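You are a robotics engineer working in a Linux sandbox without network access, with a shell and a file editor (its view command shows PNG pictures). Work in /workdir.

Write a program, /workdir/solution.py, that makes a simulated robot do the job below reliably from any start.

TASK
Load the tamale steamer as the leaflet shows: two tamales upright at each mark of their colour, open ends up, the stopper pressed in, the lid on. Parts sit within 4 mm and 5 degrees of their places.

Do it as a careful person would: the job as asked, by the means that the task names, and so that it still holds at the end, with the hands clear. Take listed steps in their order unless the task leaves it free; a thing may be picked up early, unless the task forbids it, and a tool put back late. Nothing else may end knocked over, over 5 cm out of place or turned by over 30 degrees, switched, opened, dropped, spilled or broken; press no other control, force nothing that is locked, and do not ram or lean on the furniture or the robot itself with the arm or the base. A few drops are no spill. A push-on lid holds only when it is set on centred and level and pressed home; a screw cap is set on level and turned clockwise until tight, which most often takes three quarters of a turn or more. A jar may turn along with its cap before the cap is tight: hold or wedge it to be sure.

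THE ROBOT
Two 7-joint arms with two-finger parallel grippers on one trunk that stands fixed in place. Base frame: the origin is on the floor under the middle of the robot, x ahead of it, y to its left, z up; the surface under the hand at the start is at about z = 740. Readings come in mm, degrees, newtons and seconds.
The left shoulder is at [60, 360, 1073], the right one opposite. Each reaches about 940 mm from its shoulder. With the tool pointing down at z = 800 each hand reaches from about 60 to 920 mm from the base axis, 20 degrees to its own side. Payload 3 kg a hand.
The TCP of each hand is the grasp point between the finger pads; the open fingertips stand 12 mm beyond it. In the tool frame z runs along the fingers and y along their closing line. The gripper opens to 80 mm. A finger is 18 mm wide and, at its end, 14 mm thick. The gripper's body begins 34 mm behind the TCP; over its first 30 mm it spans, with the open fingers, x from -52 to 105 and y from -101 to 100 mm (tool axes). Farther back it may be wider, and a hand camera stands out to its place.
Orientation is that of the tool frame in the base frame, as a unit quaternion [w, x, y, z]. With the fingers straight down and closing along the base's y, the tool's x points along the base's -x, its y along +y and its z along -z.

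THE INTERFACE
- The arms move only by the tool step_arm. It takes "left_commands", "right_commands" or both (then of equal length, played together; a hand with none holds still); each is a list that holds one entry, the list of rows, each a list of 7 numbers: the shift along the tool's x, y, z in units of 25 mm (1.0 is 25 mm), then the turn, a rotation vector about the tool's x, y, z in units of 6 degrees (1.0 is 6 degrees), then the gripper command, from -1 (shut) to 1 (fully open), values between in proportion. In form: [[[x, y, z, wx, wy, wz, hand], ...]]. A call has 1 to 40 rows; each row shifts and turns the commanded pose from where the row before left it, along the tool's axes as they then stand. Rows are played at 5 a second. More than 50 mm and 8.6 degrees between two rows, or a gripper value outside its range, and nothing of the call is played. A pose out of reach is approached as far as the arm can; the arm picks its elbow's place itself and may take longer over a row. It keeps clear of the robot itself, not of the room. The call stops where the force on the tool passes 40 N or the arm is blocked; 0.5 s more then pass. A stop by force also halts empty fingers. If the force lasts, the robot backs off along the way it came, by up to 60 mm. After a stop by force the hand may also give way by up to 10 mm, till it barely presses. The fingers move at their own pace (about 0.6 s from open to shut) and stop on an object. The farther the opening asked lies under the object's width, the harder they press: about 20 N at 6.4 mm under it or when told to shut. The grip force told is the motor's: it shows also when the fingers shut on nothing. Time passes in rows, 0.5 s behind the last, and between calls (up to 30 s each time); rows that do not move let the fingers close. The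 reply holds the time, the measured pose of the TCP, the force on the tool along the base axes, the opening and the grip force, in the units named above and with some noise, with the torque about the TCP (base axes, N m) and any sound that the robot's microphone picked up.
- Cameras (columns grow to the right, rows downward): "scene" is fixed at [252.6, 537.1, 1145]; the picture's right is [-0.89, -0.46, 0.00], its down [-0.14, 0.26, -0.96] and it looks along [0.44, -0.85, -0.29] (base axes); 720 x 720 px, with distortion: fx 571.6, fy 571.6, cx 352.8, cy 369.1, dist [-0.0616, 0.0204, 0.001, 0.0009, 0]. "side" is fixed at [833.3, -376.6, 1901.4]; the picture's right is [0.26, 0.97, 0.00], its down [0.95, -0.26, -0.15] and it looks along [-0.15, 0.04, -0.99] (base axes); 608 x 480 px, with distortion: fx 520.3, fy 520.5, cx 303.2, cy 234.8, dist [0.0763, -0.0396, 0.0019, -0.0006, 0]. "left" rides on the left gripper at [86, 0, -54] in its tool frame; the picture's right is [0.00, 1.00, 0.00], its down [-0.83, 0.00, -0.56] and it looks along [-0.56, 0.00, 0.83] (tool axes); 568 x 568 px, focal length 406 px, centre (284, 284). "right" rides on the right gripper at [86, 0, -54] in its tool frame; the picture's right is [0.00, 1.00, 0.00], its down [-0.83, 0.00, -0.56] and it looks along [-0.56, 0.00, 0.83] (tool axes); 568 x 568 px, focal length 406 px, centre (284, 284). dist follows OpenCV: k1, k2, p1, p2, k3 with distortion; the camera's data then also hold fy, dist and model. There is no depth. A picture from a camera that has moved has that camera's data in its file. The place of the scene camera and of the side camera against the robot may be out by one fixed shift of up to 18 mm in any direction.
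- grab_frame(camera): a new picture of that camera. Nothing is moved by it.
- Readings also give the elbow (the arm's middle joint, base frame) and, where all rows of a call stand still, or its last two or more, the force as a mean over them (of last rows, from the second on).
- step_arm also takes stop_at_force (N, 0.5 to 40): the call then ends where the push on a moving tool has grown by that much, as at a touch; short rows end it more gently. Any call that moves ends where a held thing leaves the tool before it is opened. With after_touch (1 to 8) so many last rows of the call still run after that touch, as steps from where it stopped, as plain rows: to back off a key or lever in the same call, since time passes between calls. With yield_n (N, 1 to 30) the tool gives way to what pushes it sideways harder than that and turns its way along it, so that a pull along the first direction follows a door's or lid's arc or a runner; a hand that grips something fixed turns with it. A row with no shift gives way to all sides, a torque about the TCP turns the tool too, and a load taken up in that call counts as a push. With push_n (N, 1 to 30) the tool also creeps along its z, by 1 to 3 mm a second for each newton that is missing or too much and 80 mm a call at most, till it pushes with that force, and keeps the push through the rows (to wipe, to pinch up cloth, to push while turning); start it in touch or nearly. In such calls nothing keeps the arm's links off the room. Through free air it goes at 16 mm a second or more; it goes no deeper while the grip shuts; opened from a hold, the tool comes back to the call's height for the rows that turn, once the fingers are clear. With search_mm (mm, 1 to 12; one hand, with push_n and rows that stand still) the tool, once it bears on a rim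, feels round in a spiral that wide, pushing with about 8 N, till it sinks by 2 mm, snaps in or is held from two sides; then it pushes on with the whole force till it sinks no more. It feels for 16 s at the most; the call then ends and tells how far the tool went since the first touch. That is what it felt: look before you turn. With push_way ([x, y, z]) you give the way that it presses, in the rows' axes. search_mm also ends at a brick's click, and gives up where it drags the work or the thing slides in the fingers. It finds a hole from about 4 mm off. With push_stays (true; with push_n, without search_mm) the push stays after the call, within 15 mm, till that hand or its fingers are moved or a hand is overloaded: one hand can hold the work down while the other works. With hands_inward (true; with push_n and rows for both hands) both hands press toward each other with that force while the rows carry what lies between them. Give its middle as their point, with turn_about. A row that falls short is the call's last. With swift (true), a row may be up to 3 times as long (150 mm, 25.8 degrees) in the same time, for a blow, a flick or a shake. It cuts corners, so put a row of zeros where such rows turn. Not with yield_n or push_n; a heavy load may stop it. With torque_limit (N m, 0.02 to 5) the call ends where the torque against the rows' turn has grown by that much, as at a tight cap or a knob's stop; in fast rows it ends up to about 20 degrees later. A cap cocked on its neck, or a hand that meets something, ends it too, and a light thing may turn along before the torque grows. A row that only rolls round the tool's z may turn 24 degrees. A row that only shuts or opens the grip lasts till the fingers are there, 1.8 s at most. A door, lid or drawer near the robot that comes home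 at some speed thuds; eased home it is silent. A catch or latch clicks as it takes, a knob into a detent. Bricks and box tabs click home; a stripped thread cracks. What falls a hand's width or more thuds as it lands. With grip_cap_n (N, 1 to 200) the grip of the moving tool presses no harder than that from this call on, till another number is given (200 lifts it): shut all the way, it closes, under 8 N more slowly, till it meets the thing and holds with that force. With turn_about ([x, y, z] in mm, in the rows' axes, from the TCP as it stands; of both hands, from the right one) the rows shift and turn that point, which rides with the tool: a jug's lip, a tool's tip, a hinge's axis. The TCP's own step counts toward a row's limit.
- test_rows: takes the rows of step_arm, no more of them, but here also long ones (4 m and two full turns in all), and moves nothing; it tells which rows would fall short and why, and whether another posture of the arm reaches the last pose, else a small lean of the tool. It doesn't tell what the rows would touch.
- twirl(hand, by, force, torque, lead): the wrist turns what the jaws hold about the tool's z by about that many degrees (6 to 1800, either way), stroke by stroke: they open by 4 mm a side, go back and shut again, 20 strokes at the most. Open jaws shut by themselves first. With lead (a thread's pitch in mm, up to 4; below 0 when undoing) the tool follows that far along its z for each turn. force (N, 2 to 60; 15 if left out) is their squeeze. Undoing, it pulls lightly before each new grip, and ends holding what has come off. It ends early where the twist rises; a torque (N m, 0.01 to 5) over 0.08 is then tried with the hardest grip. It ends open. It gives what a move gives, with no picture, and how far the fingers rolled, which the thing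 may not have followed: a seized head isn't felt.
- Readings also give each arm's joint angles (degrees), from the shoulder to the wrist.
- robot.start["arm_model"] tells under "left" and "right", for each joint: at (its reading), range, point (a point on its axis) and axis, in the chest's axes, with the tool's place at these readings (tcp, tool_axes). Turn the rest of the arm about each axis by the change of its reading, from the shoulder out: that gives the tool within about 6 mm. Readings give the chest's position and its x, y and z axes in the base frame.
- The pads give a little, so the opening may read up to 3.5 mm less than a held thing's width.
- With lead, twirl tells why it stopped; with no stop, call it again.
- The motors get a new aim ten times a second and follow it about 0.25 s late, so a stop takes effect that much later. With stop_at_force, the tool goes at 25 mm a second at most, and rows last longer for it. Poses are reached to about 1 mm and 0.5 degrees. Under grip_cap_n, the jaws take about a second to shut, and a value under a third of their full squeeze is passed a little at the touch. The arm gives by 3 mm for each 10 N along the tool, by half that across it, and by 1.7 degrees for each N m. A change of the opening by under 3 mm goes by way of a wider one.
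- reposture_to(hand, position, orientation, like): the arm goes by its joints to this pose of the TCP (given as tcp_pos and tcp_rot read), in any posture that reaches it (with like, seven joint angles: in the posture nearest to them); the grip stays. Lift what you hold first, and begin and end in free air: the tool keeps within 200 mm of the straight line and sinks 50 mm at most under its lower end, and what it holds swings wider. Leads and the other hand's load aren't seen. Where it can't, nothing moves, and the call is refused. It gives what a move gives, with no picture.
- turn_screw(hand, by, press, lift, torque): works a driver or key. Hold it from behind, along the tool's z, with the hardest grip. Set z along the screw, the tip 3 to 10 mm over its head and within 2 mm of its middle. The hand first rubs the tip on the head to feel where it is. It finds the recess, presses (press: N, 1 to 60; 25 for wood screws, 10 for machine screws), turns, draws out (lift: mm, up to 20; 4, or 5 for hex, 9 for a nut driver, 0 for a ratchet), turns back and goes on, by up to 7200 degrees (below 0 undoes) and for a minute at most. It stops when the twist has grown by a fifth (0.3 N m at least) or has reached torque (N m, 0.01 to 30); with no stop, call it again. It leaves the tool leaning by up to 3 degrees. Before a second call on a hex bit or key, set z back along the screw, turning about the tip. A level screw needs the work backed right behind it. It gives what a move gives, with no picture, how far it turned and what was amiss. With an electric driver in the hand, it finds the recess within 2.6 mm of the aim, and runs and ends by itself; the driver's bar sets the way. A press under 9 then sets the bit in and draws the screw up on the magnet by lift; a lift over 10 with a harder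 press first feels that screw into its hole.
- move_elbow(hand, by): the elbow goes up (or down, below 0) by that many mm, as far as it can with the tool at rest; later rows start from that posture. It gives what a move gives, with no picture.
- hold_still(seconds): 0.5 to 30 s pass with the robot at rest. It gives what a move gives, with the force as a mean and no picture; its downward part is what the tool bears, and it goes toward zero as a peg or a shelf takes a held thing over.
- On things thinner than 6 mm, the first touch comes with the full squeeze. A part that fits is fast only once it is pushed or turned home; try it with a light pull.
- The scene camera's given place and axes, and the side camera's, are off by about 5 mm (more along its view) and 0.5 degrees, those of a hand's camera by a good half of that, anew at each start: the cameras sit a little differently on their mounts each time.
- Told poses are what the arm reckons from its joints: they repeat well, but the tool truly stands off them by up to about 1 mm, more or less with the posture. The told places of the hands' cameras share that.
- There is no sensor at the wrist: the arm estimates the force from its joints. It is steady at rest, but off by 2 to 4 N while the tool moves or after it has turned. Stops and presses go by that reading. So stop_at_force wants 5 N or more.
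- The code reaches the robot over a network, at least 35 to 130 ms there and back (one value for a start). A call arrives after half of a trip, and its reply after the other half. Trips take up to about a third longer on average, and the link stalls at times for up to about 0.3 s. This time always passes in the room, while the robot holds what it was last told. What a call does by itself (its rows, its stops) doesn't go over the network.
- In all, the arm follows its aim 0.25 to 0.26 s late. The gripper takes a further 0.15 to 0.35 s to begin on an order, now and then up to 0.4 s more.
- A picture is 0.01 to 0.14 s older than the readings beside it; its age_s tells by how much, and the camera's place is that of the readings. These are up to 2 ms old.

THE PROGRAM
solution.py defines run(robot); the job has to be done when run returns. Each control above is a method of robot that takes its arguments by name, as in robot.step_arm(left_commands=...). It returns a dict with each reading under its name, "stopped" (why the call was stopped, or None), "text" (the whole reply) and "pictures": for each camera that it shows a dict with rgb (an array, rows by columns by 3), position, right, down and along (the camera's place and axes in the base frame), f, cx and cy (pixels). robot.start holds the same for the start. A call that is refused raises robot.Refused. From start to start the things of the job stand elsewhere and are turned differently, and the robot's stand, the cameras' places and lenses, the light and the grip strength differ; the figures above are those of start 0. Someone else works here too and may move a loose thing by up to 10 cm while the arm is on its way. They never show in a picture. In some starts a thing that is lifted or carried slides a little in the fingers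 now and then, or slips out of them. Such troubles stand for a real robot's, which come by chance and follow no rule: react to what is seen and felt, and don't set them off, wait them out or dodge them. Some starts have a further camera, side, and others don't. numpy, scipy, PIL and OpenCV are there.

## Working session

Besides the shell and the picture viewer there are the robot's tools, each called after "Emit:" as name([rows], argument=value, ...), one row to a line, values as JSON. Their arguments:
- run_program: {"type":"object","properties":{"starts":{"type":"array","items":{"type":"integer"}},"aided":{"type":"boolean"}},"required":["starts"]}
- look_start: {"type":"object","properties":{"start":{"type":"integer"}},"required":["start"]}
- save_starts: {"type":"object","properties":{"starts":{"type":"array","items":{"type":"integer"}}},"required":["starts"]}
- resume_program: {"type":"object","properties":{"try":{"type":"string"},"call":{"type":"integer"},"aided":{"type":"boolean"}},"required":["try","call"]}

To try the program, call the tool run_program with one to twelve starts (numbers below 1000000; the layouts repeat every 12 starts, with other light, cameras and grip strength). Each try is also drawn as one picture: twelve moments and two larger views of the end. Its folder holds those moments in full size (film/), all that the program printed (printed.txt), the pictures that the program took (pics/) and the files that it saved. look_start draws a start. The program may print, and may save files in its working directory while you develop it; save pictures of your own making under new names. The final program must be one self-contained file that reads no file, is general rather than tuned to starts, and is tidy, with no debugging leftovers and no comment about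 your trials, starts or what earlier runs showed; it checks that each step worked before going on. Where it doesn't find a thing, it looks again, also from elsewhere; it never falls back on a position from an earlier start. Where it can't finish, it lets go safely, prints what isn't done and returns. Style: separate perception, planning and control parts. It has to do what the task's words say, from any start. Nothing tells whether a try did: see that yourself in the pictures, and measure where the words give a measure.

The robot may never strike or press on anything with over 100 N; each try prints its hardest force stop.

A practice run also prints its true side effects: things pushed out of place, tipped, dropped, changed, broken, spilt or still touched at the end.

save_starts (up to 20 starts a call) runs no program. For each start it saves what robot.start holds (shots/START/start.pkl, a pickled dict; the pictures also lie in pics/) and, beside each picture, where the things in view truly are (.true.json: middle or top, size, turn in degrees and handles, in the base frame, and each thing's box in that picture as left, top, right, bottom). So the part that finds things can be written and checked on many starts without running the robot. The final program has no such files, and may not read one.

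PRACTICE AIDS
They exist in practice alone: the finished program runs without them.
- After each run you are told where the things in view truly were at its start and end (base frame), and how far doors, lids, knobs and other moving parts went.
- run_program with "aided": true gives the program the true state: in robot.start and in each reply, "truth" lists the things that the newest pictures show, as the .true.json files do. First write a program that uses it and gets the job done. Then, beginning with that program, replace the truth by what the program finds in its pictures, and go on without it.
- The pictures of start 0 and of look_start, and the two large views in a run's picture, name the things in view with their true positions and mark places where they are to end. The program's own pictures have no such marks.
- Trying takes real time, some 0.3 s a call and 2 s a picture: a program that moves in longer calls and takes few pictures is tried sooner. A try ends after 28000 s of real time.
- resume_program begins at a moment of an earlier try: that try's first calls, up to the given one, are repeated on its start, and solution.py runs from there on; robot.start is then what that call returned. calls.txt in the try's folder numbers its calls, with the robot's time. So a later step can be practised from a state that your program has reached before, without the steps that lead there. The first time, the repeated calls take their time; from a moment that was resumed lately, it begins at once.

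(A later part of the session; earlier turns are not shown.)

```bash
cd /workdir && wc -l src/* && cat src/70_job.py
```

```text
   130 src/10_geometry.py
   113 src/20_parts.py
   258 src/30_view.py
   399 src/40_find.py
   509 src/50_plan.py
   164 src/60_control.py
   524 src/70_job.py
    97 src/90_dev.py
  2194 total
# ======================================================================================
# Looking
# ======================================================================================

SURE = {"stopper": 0.75, "disc": 0.7, "tamale": 0.66, "divider": 0.66}
VIEW_DISTANCE = {"stopper": 200, "disc": 310, "tamale": 220, "divider": 270}
# How a held part may shift and turn between the pads, in the hand's axes.
SLIDE, SLIDE_ALONG = vec(5, 1, 5, 1, 6, 1), vec(0, 1, 5, 1, 0, 0)

# How a seated part is looked for, how much of its outline must show, and how high it may seem.
Check = namedtuple("Check", "spread reach support height")
CHECKS = {"stopper": Check(vec(3, 3, 5, 0, 0, 0), 14, 0.5, 4),
          "disc": Check(vec(5, 5, 8, 5, 5, 0), 10, 0.55, 11),
          "divider": Check(vec(3, 3, 3, 0, 0, 3), 6, 0.55, 4),
          "tamale": Check(vec(5, 5, 0, 0, 0, 6), 9, 0.69, 4)}
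# How far a part may sit from its place, in mm and degrees; the first tries must do better.
TOLERANCE = vec(4, 5)


class Lookout:
    """Points the hand cameras at the things and keeps their poses up to date."""

    def __init__(self, scene, arms):
        self.scene, self.arms, self.pot = scene, arms, scene.pot
        self.marks, self.pot_in_doubt = {}, False

    def look(self, side, hand, for_loose_parts=False):
        self.arms[OTHER[side]].park()
        view = self.arms[side].look(hand)
        if for_loose_parts and self.pot.pose:
            view.hide_behind(self.scene.distances_from_steamer)
        return view

    def survey(self):
        scene = self.scene
        self.find_dividers()
        views = [self.look("right", hand) for hand in SEARCH_POSES["right"][:3]]
        self.pot.pose = find_pot(views[1]) or self.search(self.pot)
        scene.tray.part, scene.tray.pose = find_tray(views[0]) or (None, None)
        scene.leaflet.pose = scene.tray.pose and leaflet_behind(scene.tray, self.pot)
        for thing in scene.tamales:
            thing.pose = self.pick_out(thing, views[0])
        for thing in (scene.stopper, scene.rack, scene.lid):
            thing.pose = self.pick_out(thing, views[2]) or self.pick_out(thing, views[1])
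        self.calibrate()

    def find_dividers(self):
        wide, narrow = self.scene.wide, self.scene.narrow
        self.arms["left"].park()
        for hand in SEARCH_POSES["left"]:
            view = self.look("left", hand)
            for thing in (narrow, wide):
                thing.pose = thing.pose or self.pick_out(thing, view)
            if narrow.pose and wide.pose:
                middle = at_height((narrow.pose.p + wide.pose.p) / 2, TABLE)
                self.scene.holder.pose = upright(middle, narrow.pose.yaw)
                return

    def calibrate(self):
        """Views of the empty pot from several sides fix its place and the right camera's mount."""
        above = at_height(self.pot.pose.p, 1025)
        views = [self.look("right", Pose(above - heading(yaw) * back, tool_axes(yaw)))
                 for yaw, back in ((160, 20), (80, 20), (0, 50))]
        found = fit(views, POT.shape + POT_FILLER + POT_FLOOR, self.pot.pose,
                    vec(30, 30, 2, 0, 0, 30), 12, calibrate=True)
        if found.support < 0.6:
            raise Trouble("the pot's outline doesn't match the pictures")
        right = self.arms["right"]
        self.pot.pose, right.camera = found.pose, right.camera._replace(mount=views[0].mount)
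        self.marks = dict(zip((GREEN_TAMALE.name, CORN_TAMALE.name), read_marks(views, found.pose)))

    def pick_out(self, thing, view):
        """The thing's pose in a picture, leaving aside others of its kind that are known."""
        if thing is self.pot:
            return find_pot(view, thing.pose)
        if thing.part.name not in view.finds:
            view.finds[thing.part.name] = find_all(thing.part, view, SURE[thing.part.kind])
        twins = [twin.pose.p for twin in self.scene.twins(thing) if twin.pose]
        poses = [pose for _, pose in view.finds[thing.part.name]
                 if self.scene.could_be(thing, pose) and all(apart(pose.p, twin) > 25 for twin in twins)]
        if thing.pose and twins:
            poses.sort(key=lambda pose: apart(pose.p, thing.pose.p))
        return poses[0] if poses else None

    def search(self, thing):
        """Looks over the table for a thing, beginning where it was last seen."""
        for side in nearer_hand_first(thing):
            hands = SEARCH_POSES[side]
            for hand in sorted(hands, key=lambda h: apart(h.p, thing.pose.p)) if thing.pose else hands:
                found = self.pick_out(thing, self.look(side, hand, thing is not self.pot))
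                if found:
                    return found
        raise Trouble(f"the {thing.part.name} is nowhere to be seen")

    def search_round(self, thing):
        """Looks from three sides round the place where a part was last seen; it may lie askew."""
        views = []
        for yaw in (60, -20, 140):
            views.append(self.close_view(thing, around(yaw, 20), 100))
            self.follow_neighbours(thing, views[-1], 220)
            if found := self.pick_out(thing, views[-1]):
                return found
        score, pose = self.make_out_askew(thing, views, 200)
        return pose if score > SURE[thing.part.kind] - 0.1 else None

    def make_out_askew(self, thing, views, radius):
        """Confidence and pose of a part that rests on the table or on other things, at any angle."""
        part, distances = thing.part, partial(self.scene.distances, ignore=thing, hollow=True)
        finds, guesses = [], guess_any_pose(part, views, thing.pose.p, radius, distances)
        if part.top and self.scene.over_pot(thing.pose, radius):
            finds += find_in_pot(part, views, self.pot.pose, distances)
            guesses += guess_any_pose(part, views, self.pot.pose.p, 80, distances, plain_likeness)
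        finds += [refine(part, views, guess, spread=ANY_POSE) for guess in guesses]
        if part.kind == "divider":
            finds = [find for find in finds if shows_its_face(find[1], views)]
        return surest(find for find in finds if self.scene.could_rest(thing, find[1]))

    def make_out(self, thing, views, pose):
        """Confidence and pose of a part near a pose, leaving that level only for good reason."""
        deep = thing.part.top and self.scene.over_pot(pose) and pose.tilt < 40 and pose.p[2] < TABLE + 100
        part = as_seen_in_pot(thing.part) if deep else thing.part
        if deep and pose.tilt < 5:
            pose = upright(at_height(pose.p, TABLE + TAMALE_SEAT[2]), pose.yaw)
        as_before = refine(part, views, pose)
        free = refine(part, views, as_before[1], 5, ANY_POSE)
        askew = abs(wrap(pose.tilt, 90)) > 2
        return free if len(views) > 1 and free[0] > as_before[0] + (0 if askew else 0.08) else as_before

    def close_view(self, thing, yaws, farther=0):
        """A picture of the place where a thing is thought to be, by a hand that gets there."""
        levels = (130, 190) if self.scene.over_pot(thing.pose, 15) else (15, 52)
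        target = at_height(thing.pose.p, TABLE + np.clip(thing.pose.p[2] - TABLE, *levels))
        for side in nearer_hand_first(thing):
            distance = VIEW_DISTANCE[thing.part.kind] + farther * (levels[0] < 100)
            if hand := self.arms[side].planner.viewpoint(thing, target, distance, yaws):
                return self.look(side, hand, True)
        raise Trouble("neither hand gets a view of it")

    def locate(self, thing):
        """Takes close looks at a part from two sides, following it if it has moved."""
        sure, last_known = SURE[thing.part.kind], thing.pose
        for attempt in range(4):
            expected = thing.pose = thing.pose or self.search(thing)
            first, second = viewing_yaws(thing)
            view = self.close_view(thing, around(first, 30)[:7])
            score, pose = self.make_out(thing, [view], expected)
            pose = pose if score > sure - 0.15 * (attempt > 0) else self.pick_out(thing, view)
            thing.pose = pose or expected
            if pose and apart(pose.p, expected.p) > 40 and attempt == 0:
                continue
            if pose:
                yaws = [yaw for yaw in around(second, 30) if abs(wrap(yaw - hand_yaw(view.hand))) > 35]
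                views = [self.close_view(thing, yaws), view]
                score, pose = self.make_out(thing, views, pose)
                if score < sure:
                    score, pose = surest([(score, pose), self.make_out_askew(thing, views, 60)])
                if score > sure - 0.08:
                    thing.pose = pose
                    self.follow_neighbours(thing, views[0], 130)
                    return views
            thing.pose, last_known = last_known or thing.pose, None
            thing.pose = self.search_round(thing) or self.search(thing)
        raise Trouble("it can't be made out")

    def follow_neighbours(self, thing, view, radius):
        """Updates the loose parts round a thing that aren't seen where they were."""
        for other in self.scene.parts:
            if other is thing or other.seated or not other.pose or apart(other.pose.p, thing.pose.p) > radius:
                continue
            there = fit([view], other.part.shape, other.pose, ON_SURFACE / 15, 4)
            if there.seen > 0.8 and there.support < 0.5:
                other.pose = self.pick_out(other, view) or other.pose

    def look_into_pot(self):
        """A picture from straight above the pot; notes if it or a tamale in it has shifted."""
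        distance = 425 if self.arms["right"].thing else 355
        for _ in range(3):
            view = self.look("right", aim_camera(self.pot.pose.p, distance, tool_axes(120, -30), 4.3))
            before, seen = self.pot.pose, find_pot(view, self.pot.pose)
            self.pot.pose = seen or self.search(self.pot)
            for thing in self.scene.parts:
                if thing.seated:
                    thing.pose = self.pot.pose * before.inverse() * thing.pose
            if seen and apart(seen.p, before.p) < 15:
                self.pot_in_doubt = False
                for tamale in self.scene.tamales:
                    if tamale.seated:
                        self.judge(tamale, view)
                return view
        raise Trouble("the pot can't be made out")

    def confirm_pot(self, view, shape, support, spread=vec(3, 3, 1, 0, 0, 0)):
        """The pot's pose as this picture has it, which must agree with what is known."""
        found = fit([view], shape, self.pot.pose, spread, 10)
        if found.support < support or norm(found.pose.p - self.pot.pose.p) > 5.5:
            self.pot_in_doubt = True
            raise Trouble("the pot isn't where it was")
        return found.pose

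    def view_from_the_side(self):
        """The left camera's picture of what hangs over the pot, registered on the pot's rim."""
        target, right = self.pot.pose.p + Z * (POT_HEIGHT + 45), self.arms["right"]
        view = self.arms["left"].look(aim_camera(target, 340, tool_axes(-68, 44), 3))
        view.eye += self.pot.pose.p - self.confirm_pot(view, POT.shape, 0.3, vec(5, 5, 5, 0, 0, 0)).p
        view.hide_hand(right.pose, right.gap)
        return view

    def measure_grip(self, arm, views, least=0.45, spread=SLIDE):
        """Finds how the held thing really sits in the fingers, between which it may have swung."""
        swings = range(-48, 49, 8) if spread[4] else [0]
        found = best_fit(fit(views, arm.thing.part.shape, arm.pose.turned(Y * swing) * arm.grip,
                             spread, reach, arm.pose) for swing, reach in [*product(swings, [9]), (0, 24)])
        if found.support < least:
            raise Trouble(f"the {arm.thing.part.name} can't be made out in the hand")
        arm.thing.pose, arm.grip = found.pose, arm.pose.inverse() * found.pose

    def inspect(self, thing):
        """Looks whether a part is in its place."""
        seat = self.scene.seat_of(thing)
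        if thing.part is STOPPER:
            view = self.look("right", seat * Pose((-45, 0, 56), tool_axes(0, 35)))
        elif thing.part is LID:
            view = self.look("right", aim_camera(seat.p, 290, tool_axes(60), 8))
        else:
            view = self.look_into_pot()
        return self.judge(thing, view)

    def judge(self, thing, view):
        """Notes whether a part is in its place; tells whether it shows there or close by."""
        seat, check = self.scene.seat_of(thing), CHECKS[thing.part.kind]
        guesses = [seat] + [seat + shift for shift in ring(5.0, count=6) if thing.part.kind == "tamale"]
        found = best_fit(fit([view], thing.part.top or thing.part.shape, guess, check.spread, check.reach)
                         for guess in guesses)
        shows = found.support * knob_share(thing.part, [view], found.pose) > check.support
        tolerance = TOLERANCE if thing.seated or thing.troubles > 4 else TOLERANCE - 0.7
        thing.seated = thing.snapped or (shows and found.pose.p[2] - seat.p[2] < check.height
                                         and alike(found.pose.at_height(seat.p[2]), seat, *tolerance))
        if shows:
            thing.pose = found.pose
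        return shows


# ======================================================================================
# The job
# ======================================================================================

MOST_TROUBLES, MOST_MOVES = 9, 30


class Job:
    """The leaflet's steps, each checked by sight and repeated if it went wrong."""

    def __init__(self, robot):
        self.mishaps, self.scene, readings = (Trouble, robot.Refused), Scene(), dict(robot.start)
        self.arms = {side: Arm(robot, side, readings, self.scene) for side in OTHER}
        self.left, self.right = self.arms["left"], self.arms["right"]
        self.planners = {side: arm.planner for side, arm in self.arms.items()}
        self.lookout = Lookout(self.scene, self.arms)

    def survey(self):
        for _ in range(3):
            try:
                self.lookout.survey()
                return True
            except self.mishaps as trouble:
                print(f"Looking round: {trouble}.")
                self.make_safe()
        return False

    def load_all(self):
        while thing := self.scene.next_part():
            if thing.troubles >= MOST_TROUBLES or thing.moves >= MOST_MOVES:
                return
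            try:
                thing.moves += 1
                self.load(thing)
            except self.mishaps as trouble:
                print(f"Loading the {thing.part.name}: {trouble}.")
                thing.troubles += 1
                self.make_safe(keep_divider=thing.troubles % 3 > 0)

    def load(self, thing):
        """Brings a part one move nearer to its place, or into it."""
        thing.seat = thing.seat or self.free_seat(thing)
        if thing not in (self.left.thing, self.right.thing):
            self.take(thing)
        if self.left.thing:
            self.hand_over()
        if self.right.thing:
            if self.lookout.pot_in_doubt:
                self.lookout.look_into_pot()
            special = {"stopper": self.press_in, "tamale": self.stand_in_pot}
            put_in_place = special.get(thing.part.kind, self.lower_into_pot)
            put_in_place()
            self.lookout.inspect(thing)
            if not thing.seated:
                raise Trouble("it doesn't sit in its place")

    def free_seat(self, thing):
        taken = [twin.seat.p for twin in self.scene.twins(thing) if twin.seat]
        return next(seat for seat in tamale_seats(self.lookout.marks[thing.part.name])
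                    if all(apart(seat.p, other) > 1 for other in taken))

    def make_safe(self, keep_divider=False):
        """Sets down what the hands hold and takes them clear."""
        for arm, _ in product((self.left, self.right), range(2)):
            with suppress(*self.mishaps):
                in_pot = self.scene.over_pot(arm.pose)
                if arm.thing is None and arm.opening == 0:
                    arm.release(4 if in_pot else 16)
                with suppress(FellShort):
                    arm.rise(np.clip(1050 - arm.pose.p[2], 0, None if in_pot else 50), stride=12)
                if arm.thing and not (keep_divider and arm.thing.part.kind == "divider"):
                    self.set_down(arm, nearest_rest(arm.thing.pose))
                arm.park()

    # ---- Getting a part into the hand --------------------------------------------------

    def take(self, thing):
        """Grips a part and keeps it if it is ready for loading; else sets it down more handily."""
        scene, lookout = self.scene, self.lookout
        if self.right.twisted():
            self.right.park()
        stands_near_seat = False
        if thing.moves > 1 and scene.over_pot(thing.pose, 95):
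            lookout.pot_in_doubt = True
            with suppress(Trouble):
                stands_near_seat = lookout.inspect(thing) and thing.part.kind == "tamale"
            if thing.seated:
                return
        if not stands_near_seat:
            lookout.locate(thing)
        from_pot = scene.over_pot(thing.pose, 10)
        if lookout.pot_in_doubt and not from_pot:
            lookout.look_into_pot()
        move, grasp = choose_move(self.planners, thing)
        if move is None:
            (self.take_out_neighbour if scene.over_pot(thing.pose) else self.drag)(thing)
            return
        self.pick(self.arms[move.side], thing, grasp)
        lookout.pot_in_doubt = from_pot
        if move.tilt is not READY:
            self.set_down(self.arms[move.side], move.tilt)
        elif thing.part.kind != "divider" and (from_pot or scene.amiss(thing)):
            self.set_down(self.arms[move.side], 0)

    def reach_down(self, arm, grasp):
        """Brings the fingers down to a grasp, feeling for anything in their way."""
        self.arms[OTHER[arm.side]].park()
        arm.opening = grasp.opening
        arm.travel(grasp.hand + Z * 45)
        if arm.feel(grasp.hand, 8) > 3:
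            raise Trouble("the fingers met something on their way down")
        arm.settle(grasp.hand)
        if grasp.probe:
            arm.feel(grasp.hand - Z * grasp.probe, 6, stride=1)

    def pick(self, arm, thing, grasp):
        arm.planner.failed.append(grasp.hand)
        self.reach_down(arm, grasp)
        arm.close_on(thing, grasp.widths)
        arm.planner.failed.clear()
        hemmed_in = self.scene.over_pot(thing.pose) or thing.part.kind == "divider"
        arm.rise(max(50, 1020 - arm.pose.p[2]) if hemmed_in else 50, stride=15)

    def set_down(self, arm, tilt):
        """Rests the held thing on a free spot of the table, its axis at the given tilt if it can."""
        tried = []
        for hand in choose_resting_places(self.planners, arm.side, arm.thing, arm.grip, tilt):
            if any(apart(hand.p, spot) < 70 for spot in tried):
                continue
            arm.travel(hand + Z * 35)
            if arm.feel(hand + Z * 8, 7) < 5 or len(tried) == 2:
                arm.feel(hand - Z * 8, 5, stride=2)
                arm.release(12 if arm.thing.part.kind == "divider" else 30)
                arm.withdraw(45)
                return
            tried.append(hand.p)
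            arm.rise(50)
        raise Trouble("there is no room to set it down")

    def take_out_neighbour(self, thing):
        """Makes room for the fingers beside a thing in the pot."""
        for other in self.scene.tamales_beside(thing):
            if grasp := choose_move(self.planners, other)[1]:
                other.seated = False
                self.pick(self.right, other, grasp)
                self.set_down(self.right, 0)
                return
        raise Trouble("it lies in the pot where no hand can grip it")

    def drag(self, thing):
        """Draws a thing that no hand can grip into the open, with shut fingertips on its top."""
        side, grasp, shift = choose_drag(self.planners, self.scene, thing)
        if side is None:
            raise Trouble("it lies where no hand can grip it")
        arm = self.arms[side]
        self.reach_down(arm, grasp)
        stroke = np.concatenate([arm.pose.R.T @ unit(shift) * 4, np.zeros(3)])
        arm.play([STILL] * 5 + [stroke] * round(norm(shift) / 4 + 1), push_n=8,
                 push_way=(-arm.pose.R[2]).tolist())
        arm.withdraw(35)

    def hand_over(self):
        """The left hand presents a part, and the right hand takes it as loading needs it."""
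        left, right, thing = self.left, self.right, self.left.thing
        grasp = self.present_disc() if thing.part.kind == "disc" else self.present_divider()
        hand, right.opening = grasp.hand, grasp.opening
        right.move(*right.planner.line(right.pose, hand * Pose((60, 0, -35))), hand * Pose(Z * -25))
        if right.feel(hand, 8) > 3:
            raise Trouble("the fingers met its edge")
        right.settle(hand)
        right.close_on(thing, grasp.widths)
        by_its_edges = left.gap > 10
        left.release(14 if by_its_edges else 30)
        left.move(left.pose - unit(left.pose.R[:, 2] * vec(1, 1, by_its_edges)) * 90, stride=25)

    def present_divider(self):
        """Holds out a divider with its top edge free; returns the grasp for the right hand."""
        left, right = self.left, self.right
        left.grip = max((left.grip, left.grip.turned(Z * 180)), key=lambda grip: grip.R[2] @ (X - Y))
        by_its_end = left.gap < PLATE_WIDTHS[1]
        meeting, grip = END_HANDOVER if by_its_end else FLAT_HANDOVER
        left.travel(meeting * left.grip.inverse(), rest=2)
        if by_its_end:
            view = right.look(aim_camera(meeting.apply(X * 25), 280, tool_axes(meeting.yaw + 108, 20)))
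            view.hide_hand(left.pose, left.gap)
            self.lookout.measure_grip(left, [view], 0.6)
        return Grasp(left.thing.pose * grip, 30, PLATE_WIDTHS)

    def present_disc(self):
        """Holds out a rack or lid with its knob free; returns the grasp for the right hand."""
        left, thing, facing = self.left, self.left.thing, tool_axes(90, 90)
        left.travel(DISC_HANDOVER * Pose(-left.grip.p), rest=2)
        views = [self.right.look(aim_camera(thing.pose.p, 330, tool_axes(yaw, 35))) for yaw in (115, 75)]
        self.lookout.measure_grip(left, views, 0.55, ANY_POSE)
        height, opening, widths = KNOB_GRIPS[thing.part.name]
        square = turn(np.degrees(np.cross(thing.pose.R[:, 2], facing[:, 2]))) @ facing
        return Grasp(Pose(thing.pose.apply(Z * height), square), opening, widths)

    # ---- Putting the held part in its place --------------------------------------------

    def press_in(self):
        """Sets the stopper into the filler and presses until it snaps home."""
        arm, pot = self.right, self.scene.pot.pose
        thing, outward = arm.thing, -pot.R[:, 0]
        hands = [seating_pose(pot.apply(thing.seat.p), arm.grip, pot.yaw + swing)
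                 for swing in (0, 15, -15, 28, -28)]
        hand = next((hand for hand in hands if arm.planner.model.solve(hand)), hands[0])
        arm.travel(hand + outward * 60 + Z * 45)
        arm.move(hand + outward * 8 + Z * 26, rest=2)
        view = arm.look()
        self.lookout.measure_grip(arm, [view], spread=SLIDE * vec(1, 1, 1, 0, 0, 0))
        seat = self.lookout.confirm_pot(view, POT_FILLER, 0.5).apply(thing.seat.p)
        hand = seating_pose(seat, arm.grip, hand_yaw(hand))
        arm.move(hand + Z * 17, rest=1)
        arm.settle(hand + Z * 17)
        try:
            for force in (11, 21, 31):
                arm.feel(hand - Z * 15, force, stride=1.5)
                thing.snapped = "snap" in arm.readings["text"]
                if thing.snapped:
                    break
                arm.settle(hand.at_height(arm.pose.p[2] + 1))
        finally:
            arm.release(14)
        arm.move(hand + outward * 45 + Z * 45)

    def lower_into_pot(self):
        """Lowers the rack, a divider or the lid as far as the hand can follow, and lets go."""
        arm, thing = self.right, self.right.thing
        seat, rim = self.scene.seat_of(thing), self.scene.pot.pose.p[2] + POT_HEIGHT
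        yaw = seat.yaw + 55 * (thing.part.kind == "disc")
        above = Z * (rim + 22 - seat.p[2] - thing.skin[:, 2].min())
        for _ in range(3):
            arm.travel(seating_pose(seat.p, arm.grip, yaw) + above, rest=2)
            self.lookout.measure_grip(arm, [self.lookout.view_from_the_side(), arm.look()], 0.35)
            hand = seating_pose(seat.p, arm.grip, yaw)
            arm.move(hand + above - Z * 14, stride=8, rest=1)
            arm.settle(hand + above - Z * 14)
            if thing.part is LID:
                short = arm.feel(hand - Z * 16, 18, stride=1.5) - 16
            else:
                short = arm.feel(hand + Z * (rim + 3.5 - hand.apply(PALM)[:, 2].min()), 7, stride=4)
            if short < 3:
                arm.release(14)
                arm.rise(30, stride=8)
                arm.rise(50)
                return
            arm.move(hand + above, stride=10)
        raise Trouble("it catches on the pot")

    def stand_in_pot(self):
        """Lowers a tamale at its mark until it stands on the rack."""
        arm, place = self.right, with_finger_room(self.right.thing.seat)
        seat = self.scene.pot.pose * place
        yaw = 90 + wrap(seat.yaw - 90, 180)
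        for _ in range(2):
            view = arm.look(seating_pose(seat.p, arm.grip, yaw) + Z * 145)
            self.lookout.measure_grip(arm, [view], 0.3, SLIDE_ALONG)
            view.hide(arm.thing.pose.apply(arm.thing.skin))
            hand = seating_pose(self.lookout.confirm_pot(view, POT.shape, 0.4).apply(place.p), arm.grip, yaw)
            arm.move(hand + Z * 114, stride=12, rest=1)
            arm.settle(hand + Z * 114)
            if arm.feel(hand + Z * 8, 7) < 2:
                break
            arm.move(hand + Z * 145, stride=10)
        else:
            raise Trouble("something is in its way")
        arm.settle(hand + Z * 8)
        arm.feel(hand - Z * 5, 5, stride=1.5)
        arm.settle(hand.at_height(arm.pose.p[2] + 0.7))
        arm.release(3.6)
        arm.move(hand + Z * 34, stride=6)
        arm.rise(50)


def run(robot):
    job = Job(robot)
    if job.survey():
        job.load_all()
    job.make_safe()
    undone = [thing.part.name for thing in job.scene.parts if not thing.seated]
    print(f"Not in place: {', '.join(undone)}." if undone else "The steamer is loaded.")
```

```bash
cd /workdir && ls runs/046_start6022 runs/046_start6022/film; ls runs/046_start6022/pics | wc -l; cat runs/046_start6022/printed.txt | cut -c1-1500; head -80 runs/046_start6022/calls.txt | cut -c1-150
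```

```text
runs/046_start6022:
calls.txt
film
film.png
pics
printed.txt
solution.py

runs/046_start6022/film:
00_0s.png
01_44s.png
02_86s.png
03_131s.png
04_190s.png
05_275s.png
06_390s.png
07_534s.png
08_738s.png
09_869s.png
10_1016s.png
11_1166s.png
210
The steamer is loaded.
1 3.4 s step_arm
2 4.9 s reposture_to
3 6.1 s step_arm
4 9.0 s step_arm
5 9.1 s grab_frame
6 13.0 s step_arm
7 14.9 s step_arm
8 15.0 s grab_frame
9 17.8 s step_arm
10 17.8 s grab_frame
11 20.2 s step_arm
12 20.2 s grab_frame
13 30.5 s step_arm
14 30.6 s grab_frame
15 33.8 s step_arm
16 33.8 s grab_frame
17 37.0 s step_arm
18 37.1 s grab_frame
19 39.6 s step_arm
20 39.7 s grab_frame
21 41.9 s step_arm
22 42.0 s grab_frame
23 43.9 s step_arm
24 46.6 s step_arm
25 47.6 s step_arm
26 48.8 s step_arm
27 50.1 s step_arm
28 51.9 s step_arm
29 53.2 s step_arm
30 53.3 s grab_frame
31 54.3 s step_arm
32 58.0 s step_arm
33 59.2 s step_arm
34 60.4 s step_arm
35 61.5 s step_arm
36 61.6 s grab_frame
37 64.9 s step_arm
38 64.9 s grab_frame
39 68.0 s step_arm
40 68.1 s grab_frame
41 69.6 s step_arm
42 72.4 s step_arm
43 73.3 s step_arm
44 75.0 s step_arm
45 76.3 s step_arm
46 80.5 s step_arm
47 84.1 s step_arm
48 84.1 s grab_frame
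49 84.3 s grab_frame
50 86.1 s step_arm
51 87.0 s step_arm
52 92.8 s step_arm
53 93.8 s step_arm
54 95.1 s step_arm
55 96.0 s step_arm
56 99.2 s step_arm
57 102.2 s step_arm
58 102.2 s grab_frame
59 106.4 s step_arm
60 111.7 s reposture_to
61 115.3 s step_arm
62 115.3 s grab_frame
63 117.8 s step_arm
64 117.8 s grab_frame
65 119.4 s step_arm
66 122.2 s step_arm
67 123.1 s step_arm
68 124.2 s step_arm
69 127.6 s step_arm
70 130.6 s step_arm
71 133.3 s step_arm
72 133.4 s grab_frame
73 136.8 s step_arm
74 138.7 s step_arm
75 139.7 s step_arm
76 140.6 s step_arm
77 141.5 s step_arm
78 142.5 s step_arm
79 143.6 s step_arm
80 144.8 s step_arm
```

```bash
cd /workdir && cat src/20_parts.py && cat tmp/t29.py && cat build.sh
```

```text
# ======================================================================================
# Dimensions of the hands and of the steamer's parts
# ======================================================================================

# A Piece is a convex body whose silhouette shows as an edge. contrast: how its inside differs
# from its surroundings; hides: it covers the pieces after it; faces: it lies on the outside (1)
# or the inside (-1) of a wall round the part's z axis; side: it shows only from above (1) or
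# from below (-1) the part; colour: the colour within the edge.
Piece = namedtuple("Piece", "corners contrast hides faces side colour",
                   defaults=(None, False, 0, 0, None))
# A Solid is a box that the hands must keep clear of; round is the radius of its upright edges.
Solid = namedtuple("Solid", "centre half round bore", defaults=(0.0, 0.0))
# A Part's shape is a list of Pieces; top is what shows of it in the pot, if that differs.
Part = namedtuple("Part", "name kind colour shape solids top", defaults=(None,))
DARKER, BRIGHTER, REDDER, BLUER = -X, X, Y, Z

TABLE = 740.0
CAMERA = vec(86, 0, -54)
PAD = np.array([[7.0, -0.4, 9.8], [7.7, 9.7, 9.4], [8.9, 9.2, -5.5], [-9.0, 8.1, -6.5],
                [-9.2, 0.0, -6.1], [-8.5, 0.0, 10.4]])
FINGER_HULLS = [box((-10, 9), (-0.7, 15), (-7, 10.5)),
                np.vstack([box((-10, 10), (7, 15), (-5,)), box((-12, 12), (13, 30), (-36,))])]
FINGER = np.vstack([box((-8, 0, 8), (0, 4.5, 9, 13.5), (12, -5)), box((-9, 9), (13.5, 18), (-12,)),
                    box((-10, 10), (18, 22.5), (-19,))])
PALM = np.vstack([box((-20, 20), np.linspace(-102, 102, 13), (-37,)),
                  box((-30, 30), np.linspace(-104, 104, 13), (-65, -100)),
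                  box((-52,), (-18, 0, 18), (-42, -80)),
                  box((75, 102), (-20, 0, 20), (-46,)), box((114,), (-20, 0, 20), (-64,))])


def on_both_fingers(corners, gap):
    return [(corners + Y * gap / 2) * vec(1, side, 1) for side in (-1, 1)]


def lathe(*profile):
    return np.vstack([ring(radius, z) for radius, z in profile])


def cylinder(radius, bottom, top, x=0.0, bore=0.0):
    half = vec(radius, radius, (top - bottom) / 2)
    return Solid(vec(x, 0, bottom + half[2]), half, radius, bore)


def make_tamale(name, colour, roundness, mouth, filling):
    """Origin in the middle, x across the broad side, z toward the open end."""
    def oval(width, depth, z):
        circle = ring(1.0, count=36)
        return np.sign(circle) * abs(circle) ** roundness * vec(width, depth, 0) + Z * z

    husk = np.vstack([oval(17.7, 13.1, -52), oval(20.0, 15.5, -49), oval(20.3, 15.8, -35),
                      oval(20.3, 15.8, 15), oval(20.1, 15.5, 35), oval(18.7, 14.3, 50)])
    shape = [Piece(oval(20.1, 15.5, -9.2), faces=1), Piece(oval(20.1, 15.5, -2.5), faces=1),
             Piece(husk, colour=colour)]
    top = [Piece(oval(*mouth), filling), Piece(husk)]
    return Part(name, "tamale", colour, shape, [Solid(Z * 0, vec(20.5, 15.5, 52), 10)], top)


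def make_divider(name, colour, half_length):
    """Origin in the middle, x along the plate, z toward its top edge."""
    plate = np.vstack([box(np.linspace(-half_length, half_length, 13), (-1, 1), (-34, 40)),
                       box((3 - half_length, half_length - 3), (-1, 1), (-40,))])
    shape = [Piece(box((-11, 11), (0,), (-41, -11)), hides=True), Piece(plate)]
    return Part(name, "divider", colour, shape, [Solid(np.zeros(3), vec(half_length, 1, 40))])


# The pot's origin is under the middle of its floor; its filler lies along -x.
POT_HEIGHT, POT_BORE, RACK_TOP, MARK_HEIGHT = 160.0, 97.2, 36.0, 145.0
FILLER_TOP = vec(-126, 0, 50)
DIAGONALS = (45, 135, 225, 315)
MARK = np.array([heading(angle) * 96.8 + Z * z for angle in (-11.9, 11.9) for z in (136.2, 153.4)])
POT_RIM = [Piece(ring(POT_BORE, POT_HEIGHT), DARKER), Piece(ring(103.9, POT_HEIGHT))]
POT_MARKS = [Piece(MARK @ turn(Z * angle).T, -BLUER, faces=-1) for angle in DIAGONALS]
POT_FILLER = [Piece(ring(10.3) + FILLER_TOP, DARKER), Piece(ring(13.7) + FILLER_TOP, BLUER)]
POT_FLOOR = [Piece(ring(97.4, 4), BRIGHTER)]

POT = Part("pot", "pot", "steel", POT_RIM + POT_MARKS,
           [cylinder(104, 0, POT_HEIGHT, bore=POT_BORE), cylinder(14, 0, 66, FILLER_TOP[0]),
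            *(Solid(vec(0, y, 140), vec(32, 15, 6)) for y in (-116, 116))])
STOPPER = Part("stopper", "stopper", "red",
               [Piece(lathe((13.3, -1.7), (13.3, 13.7)), REDDER, True),
                Piece(lathe((8.9, -14), (9.85, -11), (9.85, 0)), REDDER)],
               [cylinder(13.3, -14, 14)])
# The origins of the rack and the lid are under their middles.
RACK = Part("rack", "disc", "steel",
            [Piece(lathe((7.9, 32), (7.9, 56.4), (6.4, 57.9)), DARKER, True, side=1),
             Piece(ring(77.5), DARKER, side=-1), Piece(ring(80.5), BRIGHTER, True, side=-1),
             Piece(lathe((86.7, 30.5), (86.7, 32)))],
            [cylinder(87, 0, 32), cylinder(8, 32, 58)])
LID = Part("lid", "disc", "steel",
           [Piece(lathe((13.6, 28.6), (16.1, 40.3), (14.1, 52)), DARKER, True, side=1),
            Piece(ring(91.8), DARKER, side=-1), Piece(ring(94.8), BRIGHTER, True, side=-1),
            Piece(ring(104.0, 8), side=-1), Piece(ring(93.6, 12), faces=1, side=1),
            Piece(ring(103.9, 12), side=1)],
           [cylinder(104, 0, 14), cylinder(70, 14, 29), cylinder(16, 29, 52)])
WIDE_DIVIDER = make_divider("wide divider", None, 96.0)
NARROW_DIVIDER = make_divider("narrow divider", "blue", 92.5)
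GREEN_TAMALE = make_tamale("banana leaf tamale", "green", 0.65, (16.6, 13.1, 47.5), REDDER)
CORN_TAMALE = make_tamale("corn husk tamale", "warm", 0.8, (18.8, 14.6, 51), BRIGHTER)
TAMALE_BAND = -5.8

# The dividers wait side by side in a holder; the tamales lie on a tray in front of the leaflet.
HOLDER_LEVEL, HOLDER_SPACING, TRAY_RIM = 48.0, 48.0, 12.0
HOLDER_SLOT = box((-82, 82), (-6, 6), (-46, -24))
HOLDER = Part("holder", "fixture", None, [], [Solid(Z * 11, vec(80, 36, 11))])
LEAFLET = Part("leaflet", "fixture", None, [], [Solid(vec(20, -270, 150), vec(20, 270, 150))])

# Where the leaflet puts the parts, in the pot's frame.
SEATS = {STOPPER.name: Pose(FILLER_TOP + Z * 1.8), RACK.name: Pose(Z * 4),
         WIDE_DIVIDER.name: upright(Z * (RACK_TOP + 40), 90),
         NARROW_DIVIDER.name: upright(Z * (RACK_TOP + 40), 0), LID.name: Pose(Z * 151)}
TAMALE_SEAT = vec(58.2, 22.2, RACK_TOP + 52)


from t6 import *
c=shots('045_start305')[-1]['cams']['right']; cam=Camera(Pose(c[0],c[1]),c[2],c[3])
F=[f[:-4] for f in sorted(glob.glob('../runs/044_start305/pics/*right.png'),key=lambda f:int(os.path.basename(f).split('_')[0]))]
def VV(f):
    p=load(f); return View(p,cam,(camera_pose(p)*cam.on_hand.inverse()).p,80)
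if __name__=='__main__':
  last=upright(vec(765,-240,740.5))
  for i,f in enumerate(F):
    v=VV(f)
    if abs(hand_yaw(v.hand)-120)<1 and v.hand.tilt<155:
        p=find_pot(v,last); print(i,f[-9:],p and (p.p.round(1),round(p.yaw,1)))
#!/bin/sh
# build.sh [final] : concatenates src/ into solution.py
cd /workdir; if [ "$1" = final ]; then cat src/[0-8]*.py > solution.py; else cat src/[0-9]*.py $1 > solution.py; fi; python3 -m py_compile solution.py && wc -l solution.py
```

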